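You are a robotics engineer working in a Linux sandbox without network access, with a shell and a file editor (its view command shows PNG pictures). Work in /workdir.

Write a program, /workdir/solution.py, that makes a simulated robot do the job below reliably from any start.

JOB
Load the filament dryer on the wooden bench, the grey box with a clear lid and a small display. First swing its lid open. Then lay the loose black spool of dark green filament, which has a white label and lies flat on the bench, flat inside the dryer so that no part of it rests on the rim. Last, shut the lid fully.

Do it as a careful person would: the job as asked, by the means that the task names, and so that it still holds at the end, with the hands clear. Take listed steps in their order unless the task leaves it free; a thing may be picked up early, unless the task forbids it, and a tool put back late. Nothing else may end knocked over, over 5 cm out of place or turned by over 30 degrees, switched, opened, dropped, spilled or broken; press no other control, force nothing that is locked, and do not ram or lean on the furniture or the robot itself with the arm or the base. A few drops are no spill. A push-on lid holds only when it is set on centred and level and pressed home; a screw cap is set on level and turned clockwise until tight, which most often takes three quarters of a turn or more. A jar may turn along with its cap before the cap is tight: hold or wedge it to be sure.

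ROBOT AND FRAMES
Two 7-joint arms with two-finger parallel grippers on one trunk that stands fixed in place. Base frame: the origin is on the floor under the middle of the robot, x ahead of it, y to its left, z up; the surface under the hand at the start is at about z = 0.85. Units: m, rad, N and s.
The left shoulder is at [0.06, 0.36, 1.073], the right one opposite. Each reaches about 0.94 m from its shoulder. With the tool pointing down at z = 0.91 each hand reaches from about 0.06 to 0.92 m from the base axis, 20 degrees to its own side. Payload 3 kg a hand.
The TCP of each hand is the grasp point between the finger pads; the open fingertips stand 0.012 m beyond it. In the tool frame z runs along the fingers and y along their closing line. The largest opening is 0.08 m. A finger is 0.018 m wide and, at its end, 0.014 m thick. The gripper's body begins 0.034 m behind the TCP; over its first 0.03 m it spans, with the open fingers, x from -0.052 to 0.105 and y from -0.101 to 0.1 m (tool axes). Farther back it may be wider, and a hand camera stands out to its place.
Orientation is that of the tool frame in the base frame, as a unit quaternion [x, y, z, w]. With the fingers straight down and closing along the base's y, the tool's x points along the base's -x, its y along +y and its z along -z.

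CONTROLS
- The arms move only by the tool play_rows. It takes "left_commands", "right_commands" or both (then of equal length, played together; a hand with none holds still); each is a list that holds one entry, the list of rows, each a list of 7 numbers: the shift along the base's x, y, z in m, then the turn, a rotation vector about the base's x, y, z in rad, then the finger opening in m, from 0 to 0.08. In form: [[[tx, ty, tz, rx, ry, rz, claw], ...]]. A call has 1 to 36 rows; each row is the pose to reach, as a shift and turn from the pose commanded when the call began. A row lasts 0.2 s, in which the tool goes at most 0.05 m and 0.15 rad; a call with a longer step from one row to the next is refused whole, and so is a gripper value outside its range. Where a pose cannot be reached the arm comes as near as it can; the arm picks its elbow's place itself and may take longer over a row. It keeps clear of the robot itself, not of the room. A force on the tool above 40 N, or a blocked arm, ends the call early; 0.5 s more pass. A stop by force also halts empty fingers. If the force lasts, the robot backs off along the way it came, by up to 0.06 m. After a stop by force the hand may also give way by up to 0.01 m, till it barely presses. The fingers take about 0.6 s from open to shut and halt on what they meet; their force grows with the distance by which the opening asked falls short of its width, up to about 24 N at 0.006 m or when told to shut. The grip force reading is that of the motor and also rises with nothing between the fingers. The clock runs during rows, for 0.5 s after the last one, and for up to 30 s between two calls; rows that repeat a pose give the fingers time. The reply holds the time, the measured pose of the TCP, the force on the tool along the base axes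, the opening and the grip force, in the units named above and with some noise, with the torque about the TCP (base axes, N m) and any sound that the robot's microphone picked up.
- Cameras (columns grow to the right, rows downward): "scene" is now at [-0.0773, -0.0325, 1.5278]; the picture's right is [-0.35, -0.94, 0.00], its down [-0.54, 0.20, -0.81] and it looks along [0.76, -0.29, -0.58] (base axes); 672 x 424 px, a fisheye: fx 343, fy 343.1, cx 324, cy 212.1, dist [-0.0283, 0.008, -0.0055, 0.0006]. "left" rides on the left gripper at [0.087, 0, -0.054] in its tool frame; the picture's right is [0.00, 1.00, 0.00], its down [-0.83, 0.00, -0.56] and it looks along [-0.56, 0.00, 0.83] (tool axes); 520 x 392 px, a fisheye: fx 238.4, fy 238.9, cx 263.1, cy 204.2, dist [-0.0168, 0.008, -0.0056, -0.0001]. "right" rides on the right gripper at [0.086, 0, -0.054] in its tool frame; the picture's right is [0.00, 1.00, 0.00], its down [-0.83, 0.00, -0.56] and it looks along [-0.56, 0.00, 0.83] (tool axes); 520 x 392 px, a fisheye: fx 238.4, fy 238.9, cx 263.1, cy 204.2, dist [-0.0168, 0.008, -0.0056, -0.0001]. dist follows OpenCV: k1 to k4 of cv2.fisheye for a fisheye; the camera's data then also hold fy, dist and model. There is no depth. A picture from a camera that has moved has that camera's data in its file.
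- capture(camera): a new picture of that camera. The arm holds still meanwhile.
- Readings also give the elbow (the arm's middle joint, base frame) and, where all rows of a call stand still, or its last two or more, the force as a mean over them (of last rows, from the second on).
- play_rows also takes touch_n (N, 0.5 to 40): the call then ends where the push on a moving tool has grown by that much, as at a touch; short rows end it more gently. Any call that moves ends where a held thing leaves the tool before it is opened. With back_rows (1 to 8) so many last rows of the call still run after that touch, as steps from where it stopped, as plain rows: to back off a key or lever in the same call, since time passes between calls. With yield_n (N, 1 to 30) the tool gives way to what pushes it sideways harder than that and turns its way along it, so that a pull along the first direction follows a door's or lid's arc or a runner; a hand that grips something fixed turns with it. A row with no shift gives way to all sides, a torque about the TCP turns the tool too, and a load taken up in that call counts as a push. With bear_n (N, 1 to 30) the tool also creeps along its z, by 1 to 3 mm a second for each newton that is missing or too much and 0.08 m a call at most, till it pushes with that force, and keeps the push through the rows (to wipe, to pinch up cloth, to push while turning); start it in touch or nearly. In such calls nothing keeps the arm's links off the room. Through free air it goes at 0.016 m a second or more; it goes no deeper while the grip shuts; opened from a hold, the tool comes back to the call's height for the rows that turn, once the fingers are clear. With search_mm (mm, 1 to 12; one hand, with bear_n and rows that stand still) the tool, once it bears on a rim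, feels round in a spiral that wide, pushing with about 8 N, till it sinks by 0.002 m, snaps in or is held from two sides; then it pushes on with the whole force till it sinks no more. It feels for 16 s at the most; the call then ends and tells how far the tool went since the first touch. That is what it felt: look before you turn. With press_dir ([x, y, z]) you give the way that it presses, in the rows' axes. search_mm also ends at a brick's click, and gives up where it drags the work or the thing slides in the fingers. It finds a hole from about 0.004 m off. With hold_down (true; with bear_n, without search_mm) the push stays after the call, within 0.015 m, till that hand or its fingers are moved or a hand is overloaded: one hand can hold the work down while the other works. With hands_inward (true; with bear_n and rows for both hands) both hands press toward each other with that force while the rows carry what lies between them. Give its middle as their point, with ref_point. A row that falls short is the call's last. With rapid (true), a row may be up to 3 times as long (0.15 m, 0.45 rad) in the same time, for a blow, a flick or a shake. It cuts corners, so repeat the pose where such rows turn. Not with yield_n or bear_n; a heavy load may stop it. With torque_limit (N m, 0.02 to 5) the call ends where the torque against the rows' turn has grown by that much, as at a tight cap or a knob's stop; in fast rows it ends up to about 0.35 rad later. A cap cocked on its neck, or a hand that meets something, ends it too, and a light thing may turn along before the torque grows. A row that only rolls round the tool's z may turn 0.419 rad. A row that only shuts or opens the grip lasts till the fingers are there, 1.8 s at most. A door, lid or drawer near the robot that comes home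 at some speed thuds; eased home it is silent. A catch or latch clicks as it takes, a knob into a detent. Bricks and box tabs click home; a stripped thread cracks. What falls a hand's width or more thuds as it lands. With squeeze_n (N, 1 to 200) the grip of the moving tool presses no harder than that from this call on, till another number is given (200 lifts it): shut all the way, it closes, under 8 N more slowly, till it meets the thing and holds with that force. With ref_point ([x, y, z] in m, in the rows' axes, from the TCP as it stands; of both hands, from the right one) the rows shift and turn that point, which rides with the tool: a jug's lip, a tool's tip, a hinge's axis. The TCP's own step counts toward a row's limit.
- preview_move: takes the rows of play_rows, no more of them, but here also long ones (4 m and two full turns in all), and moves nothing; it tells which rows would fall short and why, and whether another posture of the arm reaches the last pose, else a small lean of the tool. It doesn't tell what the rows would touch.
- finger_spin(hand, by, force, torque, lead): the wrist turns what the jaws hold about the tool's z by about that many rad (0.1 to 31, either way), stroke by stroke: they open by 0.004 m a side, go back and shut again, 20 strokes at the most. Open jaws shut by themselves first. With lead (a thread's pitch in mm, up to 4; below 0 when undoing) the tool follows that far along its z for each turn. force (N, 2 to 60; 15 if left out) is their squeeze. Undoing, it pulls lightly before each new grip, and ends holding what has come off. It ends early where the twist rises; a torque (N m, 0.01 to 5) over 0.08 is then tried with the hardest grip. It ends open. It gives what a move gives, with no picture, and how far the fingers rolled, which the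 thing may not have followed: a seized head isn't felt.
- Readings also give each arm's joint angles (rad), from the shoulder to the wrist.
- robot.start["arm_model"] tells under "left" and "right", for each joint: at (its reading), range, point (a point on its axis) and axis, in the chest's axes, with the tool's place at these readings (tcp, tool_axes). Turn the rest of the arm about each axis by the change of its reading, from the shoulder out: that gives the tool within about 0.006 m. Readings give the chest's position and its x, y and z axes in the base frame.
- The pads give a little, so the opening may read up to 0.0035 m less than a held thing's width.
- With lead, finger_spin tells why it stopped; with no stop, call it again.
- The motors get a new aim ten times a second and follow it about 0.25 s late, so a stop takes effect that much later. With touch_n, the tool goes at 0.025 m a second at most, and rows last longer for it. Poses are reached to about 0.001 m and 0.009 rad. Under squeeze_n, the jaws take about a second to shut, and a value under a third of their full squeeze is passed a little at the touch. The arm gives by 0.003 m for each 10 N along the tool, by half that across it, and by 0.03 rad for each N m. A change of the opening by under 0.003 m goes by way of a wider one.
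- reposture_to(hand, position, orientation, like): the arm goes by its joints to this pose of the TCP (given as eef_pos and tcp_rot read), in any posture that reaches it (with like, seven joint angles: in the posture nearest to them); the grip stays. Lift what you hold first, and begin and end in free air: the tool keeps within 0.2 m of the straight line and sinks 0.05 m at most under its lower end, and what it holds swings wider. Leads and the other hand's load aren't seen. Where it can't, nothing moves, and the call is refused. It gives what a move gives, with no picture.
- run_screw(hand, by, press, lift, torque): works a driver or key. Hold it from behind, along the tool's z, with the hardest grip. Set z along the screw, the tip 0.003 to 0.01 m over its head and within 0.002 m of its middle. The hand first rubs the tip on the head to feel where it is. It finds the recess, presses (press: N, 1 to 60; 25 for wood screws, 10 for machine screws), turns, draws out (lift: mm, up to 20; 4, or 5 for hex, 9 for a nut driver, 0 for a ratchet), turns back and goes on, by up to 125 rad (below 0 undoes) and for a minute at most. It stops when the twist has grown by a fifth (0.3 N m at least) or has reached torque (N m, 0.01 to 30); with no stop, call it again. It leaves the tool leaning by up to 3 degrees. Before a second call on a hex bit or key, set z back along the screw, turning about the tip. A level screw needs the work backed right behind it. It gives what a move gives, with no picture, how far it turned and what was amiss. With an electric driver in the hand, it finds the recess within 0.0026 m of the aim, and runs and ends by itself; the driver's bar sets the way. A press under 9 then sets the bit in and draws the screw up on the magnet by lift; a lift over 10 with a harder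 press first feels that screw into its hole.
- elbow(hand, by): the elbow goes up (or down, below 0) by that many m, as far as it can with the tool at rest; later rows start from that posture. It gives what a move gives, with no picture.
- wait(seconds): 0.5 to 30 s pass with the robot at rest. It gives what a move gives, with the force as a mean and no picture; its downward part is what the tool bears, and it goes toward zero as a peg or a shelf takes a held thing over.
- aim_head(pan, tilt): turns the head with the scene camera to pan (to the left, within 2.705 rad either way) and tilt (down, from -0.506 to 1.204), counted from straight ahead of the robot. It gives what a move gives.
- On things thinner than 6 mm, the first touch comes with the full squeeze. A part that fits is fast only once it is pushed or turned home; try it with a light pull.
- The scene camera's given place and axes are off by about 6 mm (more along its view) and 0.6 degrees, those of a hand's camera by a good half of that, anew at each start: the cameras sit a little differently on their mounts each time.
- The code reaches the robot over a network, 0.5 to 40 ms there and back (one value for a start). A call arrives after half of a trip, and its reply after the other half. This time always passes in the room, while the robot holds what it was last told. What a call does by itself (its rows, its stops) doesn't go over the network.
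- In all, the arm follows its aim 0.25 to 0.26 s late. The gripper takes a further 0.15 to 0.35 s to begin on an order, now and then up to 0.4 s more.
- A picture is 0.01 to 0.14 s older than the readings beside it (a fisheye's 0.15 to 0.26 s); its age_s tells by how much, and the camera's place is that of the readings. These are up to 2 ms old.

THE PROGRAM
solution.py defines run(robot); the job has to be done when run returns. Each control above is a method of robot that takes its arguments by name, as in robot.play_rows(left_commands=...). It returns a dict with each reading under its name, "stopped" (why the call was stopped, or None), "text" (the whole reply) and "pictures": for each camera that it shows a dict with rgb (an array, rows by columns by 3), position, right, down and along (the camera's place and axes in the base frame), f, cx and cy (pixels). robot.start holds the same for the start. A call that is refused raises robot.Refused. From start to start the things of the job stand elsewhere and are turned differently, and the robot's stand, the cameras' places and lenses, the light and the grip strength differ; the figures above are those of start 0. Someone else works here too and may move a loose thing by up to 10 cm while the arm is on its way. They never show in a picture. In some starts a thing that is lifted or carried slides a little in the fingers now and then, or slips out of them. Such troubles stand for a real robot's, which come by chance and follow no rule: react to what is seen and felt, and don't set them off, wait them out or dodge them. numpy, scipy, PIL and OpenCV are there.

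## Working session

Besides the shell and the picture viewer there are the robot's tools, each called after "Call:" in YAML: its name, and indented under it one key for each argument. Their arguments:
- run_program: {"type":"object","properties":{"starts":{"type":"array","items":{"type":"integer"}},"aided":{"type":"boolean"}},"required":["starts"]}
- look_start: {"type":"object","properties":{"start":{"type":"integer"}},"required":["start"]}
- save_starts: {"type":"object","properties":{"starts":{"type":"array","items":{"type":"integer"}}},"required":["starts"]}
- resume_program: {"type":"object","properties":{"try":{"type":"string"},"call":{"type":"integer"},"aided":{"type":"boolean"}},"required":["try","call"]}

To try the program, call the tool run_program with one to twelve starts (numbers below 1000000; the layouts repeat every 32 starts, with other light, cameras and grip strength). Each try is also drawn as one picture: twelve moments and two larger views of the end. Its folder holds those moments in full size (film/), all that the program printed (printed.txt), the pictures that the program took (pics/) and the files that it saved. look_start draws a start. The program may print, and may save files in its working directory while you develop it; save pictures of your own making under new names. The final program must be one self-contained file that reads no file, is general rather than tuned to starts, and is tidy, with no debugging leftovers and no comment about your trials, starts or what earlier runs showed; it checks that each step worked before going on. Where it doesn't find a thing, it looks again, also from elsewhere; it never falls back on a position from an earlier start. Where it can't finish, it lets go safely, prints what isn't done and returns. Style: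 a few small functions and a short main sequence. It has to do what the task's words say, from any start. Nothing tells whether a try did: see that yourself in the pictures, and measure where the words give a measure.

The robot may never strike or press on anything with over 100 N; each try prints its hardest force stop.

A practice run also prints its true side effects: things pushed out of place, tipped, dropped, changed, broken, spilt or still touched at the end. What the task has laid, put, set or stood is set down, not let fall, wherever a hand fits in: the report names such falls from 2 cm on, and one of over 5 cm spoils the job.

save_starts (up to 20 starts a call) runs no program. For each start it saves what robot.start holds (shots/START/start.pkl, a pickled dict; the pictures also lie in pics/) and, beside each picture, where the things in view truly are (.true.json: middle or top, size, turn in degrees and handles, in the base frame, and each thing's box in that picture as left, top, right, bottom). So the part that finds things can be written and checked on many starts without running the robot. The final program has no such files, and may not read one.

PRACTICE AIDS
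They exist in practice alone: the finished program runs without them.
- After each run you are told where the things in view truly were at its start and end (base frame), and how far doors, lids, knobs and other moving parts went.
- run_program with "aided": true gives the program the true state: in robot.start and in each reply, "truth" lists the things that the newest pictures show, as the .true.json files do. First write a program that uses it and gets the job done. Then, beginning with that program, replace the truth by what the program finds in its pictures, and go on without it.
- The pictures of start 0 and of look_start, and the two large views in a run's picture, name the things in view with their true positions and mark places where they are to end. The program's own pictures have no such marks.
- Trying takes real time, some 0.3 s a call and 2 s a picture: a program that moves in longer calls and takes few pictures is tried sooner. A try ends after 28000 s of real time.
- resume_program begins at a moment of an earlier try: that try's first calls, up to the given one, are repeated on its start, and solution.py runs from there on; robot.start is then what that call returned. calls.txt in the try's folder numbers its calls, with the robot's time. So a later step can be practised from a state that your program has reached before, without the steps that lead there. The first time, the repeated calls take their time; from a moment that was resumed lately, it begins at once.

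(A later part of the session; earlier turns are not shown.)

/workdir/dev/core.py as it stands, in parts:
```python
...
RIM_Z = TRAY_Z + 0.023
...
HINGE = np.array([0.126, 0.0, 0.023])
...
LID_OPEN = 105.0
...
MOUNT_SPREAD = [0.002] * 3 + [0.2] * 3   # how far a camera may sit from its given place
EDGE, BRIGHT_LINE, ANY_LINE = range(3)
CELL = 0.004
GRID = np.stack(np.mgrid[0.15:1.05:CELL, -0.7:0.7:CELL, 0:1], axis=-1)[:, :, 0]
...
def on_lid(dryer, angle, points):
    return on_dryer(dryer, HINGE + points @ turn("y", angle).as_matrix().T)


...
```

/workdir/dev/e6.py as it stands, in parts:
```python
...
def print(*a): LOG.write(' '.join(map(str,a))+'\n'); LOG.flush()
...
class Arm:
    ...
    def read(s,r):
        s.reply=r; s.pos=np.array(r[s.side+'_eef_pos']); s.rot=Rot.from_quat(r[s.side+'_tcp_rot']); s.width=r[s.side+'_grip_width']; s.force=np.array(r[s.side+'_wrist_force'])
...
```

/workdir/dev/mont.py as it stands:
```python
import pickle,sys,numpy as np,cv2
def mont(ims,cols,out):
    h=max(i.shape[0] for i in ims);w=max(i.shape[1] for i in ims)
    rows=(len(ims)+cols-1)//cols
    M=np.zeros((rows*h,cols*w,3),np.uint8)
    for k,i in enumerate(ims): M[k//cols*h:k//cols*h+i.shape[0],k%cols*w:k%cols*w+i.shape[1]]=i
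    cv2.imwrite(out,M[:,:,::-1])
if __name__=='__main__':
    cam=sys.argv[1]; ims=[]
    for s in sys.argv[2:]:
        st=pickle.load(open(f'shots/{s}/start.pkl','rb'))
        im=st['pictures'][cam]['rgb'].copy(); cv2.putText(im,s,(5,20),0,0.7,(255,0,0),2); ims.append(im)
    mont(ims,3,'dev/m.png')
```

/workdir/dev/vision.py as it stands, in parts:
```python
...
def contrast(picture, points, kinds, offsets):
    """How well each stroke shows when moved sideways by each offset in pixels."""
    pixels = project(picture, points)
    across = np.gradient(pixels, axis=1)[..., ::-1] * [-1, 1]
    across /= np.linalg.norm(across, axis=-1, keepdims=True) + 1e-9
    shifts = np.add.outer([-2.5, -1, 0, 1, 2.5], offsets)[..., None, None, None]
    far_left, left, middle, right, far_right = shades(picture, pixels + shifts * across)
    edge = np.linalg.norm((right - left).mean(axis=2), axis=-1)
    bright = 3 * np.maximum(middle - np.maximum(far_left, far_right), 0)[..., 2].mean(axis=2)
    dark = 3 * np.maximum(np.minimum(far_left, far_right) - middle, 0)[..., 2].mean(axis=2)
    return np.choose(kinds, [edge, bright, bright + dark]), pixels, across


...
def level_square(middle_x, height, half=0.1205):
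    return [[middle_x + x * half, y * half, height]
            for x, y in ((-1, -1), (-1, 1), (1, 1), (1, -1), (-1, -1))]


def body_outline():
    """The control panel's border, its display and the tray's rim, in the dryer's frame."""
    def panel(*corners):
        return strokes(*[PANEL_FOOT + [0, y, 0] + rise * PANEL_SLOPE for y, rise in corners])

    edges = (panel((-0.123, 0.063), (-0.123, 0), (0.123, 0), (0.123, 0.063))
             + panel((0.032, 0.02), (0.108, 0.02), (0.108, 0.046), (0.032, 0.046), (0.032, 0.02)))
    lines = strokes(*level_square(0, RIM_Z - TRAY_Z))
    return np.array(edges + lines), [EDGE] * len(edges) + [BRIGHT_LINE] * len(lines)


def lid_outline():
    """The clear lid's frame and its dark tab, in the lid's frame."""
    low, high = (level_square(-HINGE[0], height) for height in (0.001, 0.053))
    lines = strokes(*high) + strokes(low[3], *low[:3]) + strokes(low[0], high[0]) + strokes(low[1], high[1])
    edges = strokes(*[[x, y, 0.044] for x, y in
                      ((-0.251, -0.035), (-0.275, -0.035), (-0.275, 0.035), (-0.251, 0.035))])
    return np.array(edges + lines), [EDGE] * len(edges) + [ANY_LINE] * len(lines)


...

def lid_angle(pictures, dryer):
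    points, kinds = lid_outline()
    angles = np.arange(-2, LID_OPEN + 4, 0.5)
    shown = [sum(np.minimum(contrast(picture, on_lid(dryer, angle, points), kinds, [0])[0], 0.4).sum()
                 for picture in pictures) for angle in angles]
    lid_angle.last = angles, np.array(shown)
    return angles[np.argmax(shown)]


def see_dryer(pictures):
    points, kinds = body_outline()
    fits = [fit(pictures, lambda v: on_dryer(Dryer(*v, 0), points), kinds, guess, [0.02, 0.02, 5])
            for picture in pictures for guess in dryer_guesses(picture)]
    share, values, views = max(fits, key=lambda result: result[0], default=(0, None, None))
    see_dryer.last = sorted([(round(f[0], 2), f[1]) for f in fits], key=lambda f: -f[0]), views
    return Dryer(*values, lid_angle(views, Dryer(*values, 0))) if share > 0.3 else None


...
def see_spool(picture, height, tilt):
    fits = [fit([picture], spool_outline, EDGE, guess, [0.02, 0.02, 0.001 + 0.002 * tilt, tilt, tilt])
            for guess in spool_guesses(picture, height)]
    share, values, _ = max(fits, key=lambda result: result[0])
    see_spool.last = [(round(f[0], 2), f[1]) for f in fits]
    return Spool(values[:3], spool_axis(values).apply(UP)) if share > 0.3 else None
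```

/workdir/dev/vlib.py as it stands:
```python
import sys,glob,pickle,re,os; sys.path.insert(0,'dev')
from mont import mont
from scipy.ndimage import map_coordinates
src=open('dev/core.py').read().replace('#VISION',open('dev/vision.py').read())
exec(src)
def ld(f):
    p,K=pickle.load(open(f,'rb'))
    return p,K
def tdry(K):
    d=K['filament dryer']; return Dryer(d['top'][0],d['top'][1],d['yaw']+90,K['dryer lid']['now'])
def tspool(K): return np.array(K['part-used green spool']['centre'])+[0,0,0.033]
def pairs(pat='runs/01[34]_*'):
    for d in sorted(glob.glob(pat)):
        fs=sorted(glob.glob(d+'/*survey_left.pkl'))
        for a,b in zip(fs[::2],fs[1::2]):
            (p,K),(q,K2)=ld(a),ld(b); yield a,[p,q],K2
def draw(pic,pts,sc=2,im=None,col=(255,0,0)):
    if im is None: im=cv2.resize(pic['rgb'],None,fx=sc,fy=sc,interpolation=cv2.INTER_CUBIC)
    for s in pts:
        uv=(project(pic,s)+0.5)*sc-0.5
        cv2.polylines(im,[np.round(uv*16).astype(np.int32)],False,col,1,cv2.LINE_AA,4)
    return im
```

```bash
cd /workdir; python - <<'E'
import re
s=open('dev/vision.py').read()
s=s.replace('''    bright = 3 * np.maximum(middle - np.maximum(far_left, far_right), 0)[..., 2].mean(axis=2)
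    dark = 3 * np.maximum(np.minimum(far_left, far_right) - middle, 0)[..., 2].mean(axis=2)
    return np.choose(kinds, [edge, bright, bright + dark]), pixels, across''','''    line = 3 * np.maximum(middle - np.maximum(far_left, far_right), 0)[..., 2].mean(axis=2)
    return np.where(kinds == LINE, line, edge), pixels, across''')
s=s.replace('[EDGE] * len(edges) + [BRIGHT_LINE] * len(lines)','np.repeat([EDGE, LINE], [len(edges), len(lines)])').replace('[EDGE] * len(edges) + [ANY_LINE] * len(lines)','np.repeat([EDGE, LINE], [len(edges), len(lines)])')
s=s.replace('level_square(-HINGE[0], height) for height in (0.001, 0.053)','level_square(-0.1275, height) for height in (0.002, 0.054)').replace('[x, y, 0.044]','[x, y, 0.0455]')
a=s.index('def lid_angle'); b=s.index('def see_dryer')
s=s[:a]+'''def lid_angle(pictures, dryer):
    """The angle at which most of the lid shows, leaving out what could be the tray's rim."""
    outline, kinds = lid_outline()

    def shown(angle):
        points = on_lid(dryer, angle, outline)
        clear = sum(np.minimum(contrast(picture, points, kinds, [0])[0][0], 0.6) for picture in pictures)
        return clear[points[:, 2, 2] > RIM_Z + 0.015].sum()

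    lid_angle.last = np.arange(-1, LID_OPEN + 1, 0.5), np.array([shown(a) for a in np.arange(-1, LID_OPEN + 1, 0.5)])
    return max(np.arange(-1, LID_OPEN + 1, 0.5), key=shown)


'''+s[b:]
open('dev/vision.py','w').write(s)
s=open('dev/core.py').read()
s=s.replace('EDGE, BRIGHT_LINE, ANY_LINE = range(3)\n','EDGE, LINE = 0, 1                        # a step in colour; a thin bright line\n')
open('dev/core.py','w').write(s)
E
cat > dev/v3.py <<'E'
exec(open('dev/vlib.py').read())
E=[]
for f,ps,K in pairs(*sys.argv[1:]):
    t=tdry(K); d=see_dryer(ps)
    if d is None: print(f,'NONE',see_dryer.last[0]); continue
    er=(np.array(d)-t)*[1000,1000,1,1]
    A,S=lid_angle.last; second=S[np.abs(A-d.lid)>12].max()
    wrong=[s for s,v in see_dryer.last[0] if np.hypot(*(v[:2]-t[:2]))>.006]
    E.append([t.lid,*er,see_dryer.last[0][0][0],max(wrong,default=0),S.max(),second/S.max()])
    if np.abs(er).max()>3.5 or abs(er[3])>1.6: print(f,np.round(E[-1],2))
E=np.array(E); np.set_printoptions(suppress=True,linewidth=200)
print('lid dx dy dyaw dlid share wrong lidscore ratio')
for lo,hi in((-1,5),(5,60),(60,90),(90,110)):
    m=(E[:,0]>lo)&(E[:,0]<=hi)
    if m.any(): print(m.sum(),'min',E[m].min(0).round(2),'\n   mean',E[m].mean(0).round(2),'\n   max',E[m].max(0).round(2))
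E
python dev/v3.py
cat > dev/v7.py <<'E'
exec(open('dev/vlib.py').read())
np.set_printoptions(suppress=True,linewidth=200)
import time
for f in sorted(glob.glob((sys.argv[1] if len(sys.argv)>1 else 'runs/01[34]_*')+'/*spool*.pkl')):
    p,K=ld(f); t=tspool(K); t0=time.time()
    s=see_spool(p,t[2],0.01 if 'scene' in f else 10); L=see_spool.last
    print(f[5:-4].ljust(40),t.round(2),None if s is None else (((s.top-t)*1000).round(1),np.degrees(np.arccos(s.axis[2])).round(1)),[float(round(x[0],2)) for x in L],round(time.time()-t0,1))
E
python dev/v7.py
```

```text
runs/014_start46/06_survey_left.pkl [105.    -0.54  -0.48   0.27  -6.     0.77   0.23  34.87   0.29]
lid dx dy dyaw dlid share wrong lidscore ratio
18 min [-0.   -2.28 -2.49 -0.35  0.    0.63  0.04 28.01  0.28] 
   mean [ 0.    0.47 -1.31 -0.13  0.25  0.75  0.18 31.48  0.35] 
   max [-0.    1.32  0.42  0.21  0.5   0.84  0.25 39.23  0.43]
19 min [70.5  -2.12 -2.47 -0.19 -0.4   0.66  0.   34.74  0.27] 
   mean [72.11  0.54 -0.13  0.01  0.55  0.79  0.19 46.31  0.31] 
   max [72.6   1.35  0.93  0.35  1.2   0.9   0.26 55.05  0.37]
18 min [105.    -2.28  -2.07  -0.23  -6.     0.67   0.    30.14   0.29] 
   mean [105.     0.36  -0.14   0.02  -0.17   0.8    0.19  41.9    0.44] 
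   max [105.     1.34   1.1    0.37   0.5    0.92   0.26  51.54   0.55]
013_start38/08_find_spool_scene          [ 0.64 -0.2   0.92] (array([9.2, 3.6, 0.2]), np.float64(0.0)) [0.9599999785423279, 0.33000001311302185, 0.46000000834465027, 0.4399999976158142] 0.4
013_start38/09_inspect_spool_right       [ 0.64 -0.2   0.92] (array([-1.4,  2.1, -3.5]), np.float64(0.8)) [0.9599999785423279, 0.3799999952316284, 0.12999999523162842, 0.3499999940395355] 0.6
013_start38/10_inspect_spool_left        [ 0.5  -0.15  0.92] (array([ 4.3,  1.8, -6.9]), np.float64(0.5)) [0.9200000166893005, 0.5199999809265137, 0.7400000095367432, 0.15000000596046448] 0.5
013_start38/11_inspect_spool_left        [0.77 0.09 0.96] (array([ 4.4,  2.6, -6.7]), np.float64(0.6)) [0.949999988079071, 0.3499999940395355, 0.15000000596046448, 0.1599999964237213] 0.5
014_start32/08_find_spool_scene          [ 0.42 -0.14  0.92] (array([-0.3,  3.2,  0.1]), np.float64(0.0)) [0.9700000286102295, 0.2800000011920929, 0.4099999964237213, 0.4300000071525574] 0.4
014_start32/09_inspect_spool_left        [ 0.42 -0.14  0.92] (array([-0.9, -2.2,  0.6]), np.float64(0.0)) [1.0, 0.5899999737739563, 0.4399999976158142, 0.6399999856948853] 0.5
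014_start32/10_inspect_spool_left        [0.67 0.14 0.96] (array([-0.5, -1.7,  0.2]), np.float64(0.1)) [0.949999988079071, 0.14000000059604645, 0.27000001072883606, 0.3799999952316284] 0.5
014_start37/08_find_spool_scene          [ 0.5  -0.15  0.92] (array([ 6.1,  6.7, -0. ]), np.float64(0.0)) [0.9700000286102295, 0.36000001430511475, 0.4399999976158142, 0.44999998807907104] 0.4
014_start37/09_inspect_spool_left        [ 0.5  -0.15  0.92] (array([ 3.6,  3.7, -3.2]), np.float64(0.8)) [0.9399999976158142, 0.5299999713897705, 0.28999999165534973, 0.4099999964237213] 0.5
014_start37/10_inspect_spool_left        [0.72 0.14 0.96] (array([ 3. ,  4.2, -3.7]), np.float64(0.1)) [0.8999999761581421, 0.14000000059604645, 0.10000000149011612, 0.47999998927116394] 0.6
014_start39/08_find_spool_scene          [ 0.51 -0.2   0.92] (array([ 1.6,  0.7, -0.1]), np.float64(0.0)) [0.9399999976158142, 0.4300000071525574, 0.3400000035762787, 0.33000001311302185] 0.4
014_start39/09_inspect_spool_left        [ 0.51 -0.2   0.92] (array([ 3.3, -0.4, -0.3]), np.float64(0.2)) [0.9800000190734863, 0.4000000059604645, 0.27000001072883606, 0.1599999964237213] 0.5
014_start39/10_inspect_spool_left        [0.72 0.09 0.96] (array([ 3.3, -0.1, -0. ]), np.float64(0.2)) [0.9800000190734863, 0.38999998569488525, 0.44999998807907104, 0.10999999940395355] 0.5
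014_start46/08_find_spool_scene          [ 0.36 -0.13  0.92] (array([ 5.8,  2. , -0.2]), np.float64(0.0)) [0.9399999976158142, 0.44999998807907104, 0.36000001430511475, 0.3400000035762787] 0.4
014_start46/09_inspect_spool_left        [ 0.36 -0.13  0.92] (array([-4.7, -3.5,  1.6]), np.float64(0.7)) [0.9700000286102295, 0.5600000023841858, 0.1899999976158142, 0.4099999964237213] 0.5
014_start46/10_inspect_spool_left        [0.67 0.14 0.96] (array([-4.7, -3.5,  1.6]), np.float64(0.5)) [0.949999988079071, 0.23999999463558197, 0.6700000166893005, 0.12999999523162842] 0.5
014_start47/08_find_spool_scene          [ 0.43 -0.09  0.92] (array([ 3.5,  4.6, -0.2]), np.float64(0.0)) [0.9700000286102295, 0.44999998807907104, 0.44999998807907104, 0.30000001192092896] 0.4
014_start47/09_inspect_spool_left        [ 0.43 -0.09  0.92] (array([ 0.7,  0.6, -0.6]), np.float64(0.2)) [0.9700000286102295, 0.41999998688697815, 0.4000000059604645, 0.4699999988079071] 0.5
014_start47/10_inspect_spool_left        [0.72 0.19 0.96] (array([ 0.6,  0.2, -0.8]), np.float64(0.1)) [0.9300000071525574, 0.25, 0.10999999940395355, 0.4099999964237213] 0.6
014_start49/08_find_spool_scene          [ 0.72 -0.11  0.92] (array([12.4,  1.9, -0. ]), np.float64(0.0)) [0.9700000286102295, 0.27000001072883606, 0.41999998688697815, 0.33000001311302185] 0.4
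014_start49/09_inspect_spool_right       [ 0.72 -0.11  0.92] (array([-1.1,  1.5,  2.4]), np.float64(0.7)) [0.9800000190734863, 0.44999998807907104, 0.2199999988079071, 0.1599999964237213] 0.5
014_start49/10_inspect_spool_left        [ 0.5  -0.1   0.92] (array([  2.6,  -0.6, -10.8]), np.float64(0.4)) [0.9800000190734863, 0.5199999809265137, 0.3799999952316284, 0.30000001192092896] 0.5
014_start49/11_inspect_spool_left        [0.77 0.14 0.96] (array([  2.1,   0. , -10.8]), np.float64(0.4)) [0.9599999785423279, 0.23999999463558197, 0.14000000059604645, 0.41999998688697815] 0.5
014_start50/08_find_spool_scene          [ 0.71 -0.19  0.92] (array([-0.7, 10.9, -0.1]), np.float64(0.0)) [0.7099999785423279, 0.46000000834465027, 0.5, 0.41999998688697815] 0.4
014_start50/09_inspect_spool_right       [ 0.71 -0.19  0.92] (array([ 5.5,  2.1, -6.9]), np.float64(0.6)) [0.9800000190734863, 0.41999998688697815, 0.25, 0.14000000059604645] 0.6
014_start50/10_inspect_spool_left        [ 0.5  -0.15  0.92] (array([ 4.2, -4.6, -3.7]), np.float64(0.6)) [0.9900000095367432, 0.5, 0.3700000047683716, 0.7900000214576721] 0.4
014_start50/11_inspect_spool_left        [ 0.55 -0.17  0.92] (array([ 4.4, -5.4, -3.6]), np.float64(1.3)) [0.8100000023841858, 0.7599999904632568, 0.4300000071525574, 0.10999999940395355] 0.5
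014_start50/12_inspect_spool_left        [ 0.55 -0.17  0.92] (array([ 3.7, -5.2, -4. ]), np.float64(0.7)) [0.9100000262260437, 0.44999998807907104, 0.5299999713897705, 0.33000001311302185] 0.5
014_start50/13_inspect_spool_left        [0.77 0.09 0.96] (array([ 4. , -4.3, -3.9]), np.float64(0.6)) [0.8399999737739563, 0.5, 0.14000000059604645, 0.15000000596046448] 0.5
014_start57/08_find_spool_scene          [ 0.58 -0.1   0.92] (array([11.2,  2.9,  0. ]), np.float64(0.0)) [0.9700000286102295, 0.36000001430511475, 0.28999999165534973, 0.38999998569488525] 0.4
014_start57/09_inspect_spool_left        [ 0.58 -0.1   0.92] (array([-5.1, -0. ,  2. ]), np.float64(0.8)) [0.9200000166893005, 0.4099999964237213, 0.4399999976158142, 0.11999999731779099] 0.5
014_start57/10_inspect_spool_left        [0.72 0.19 0.96] (array([-5. , -0.1,  1.8]), np.float64(0.5)) [0.9700000286102295, 0.17000000178813934, 0.5299999713897705, 0.47999998927116394] 0.5
```

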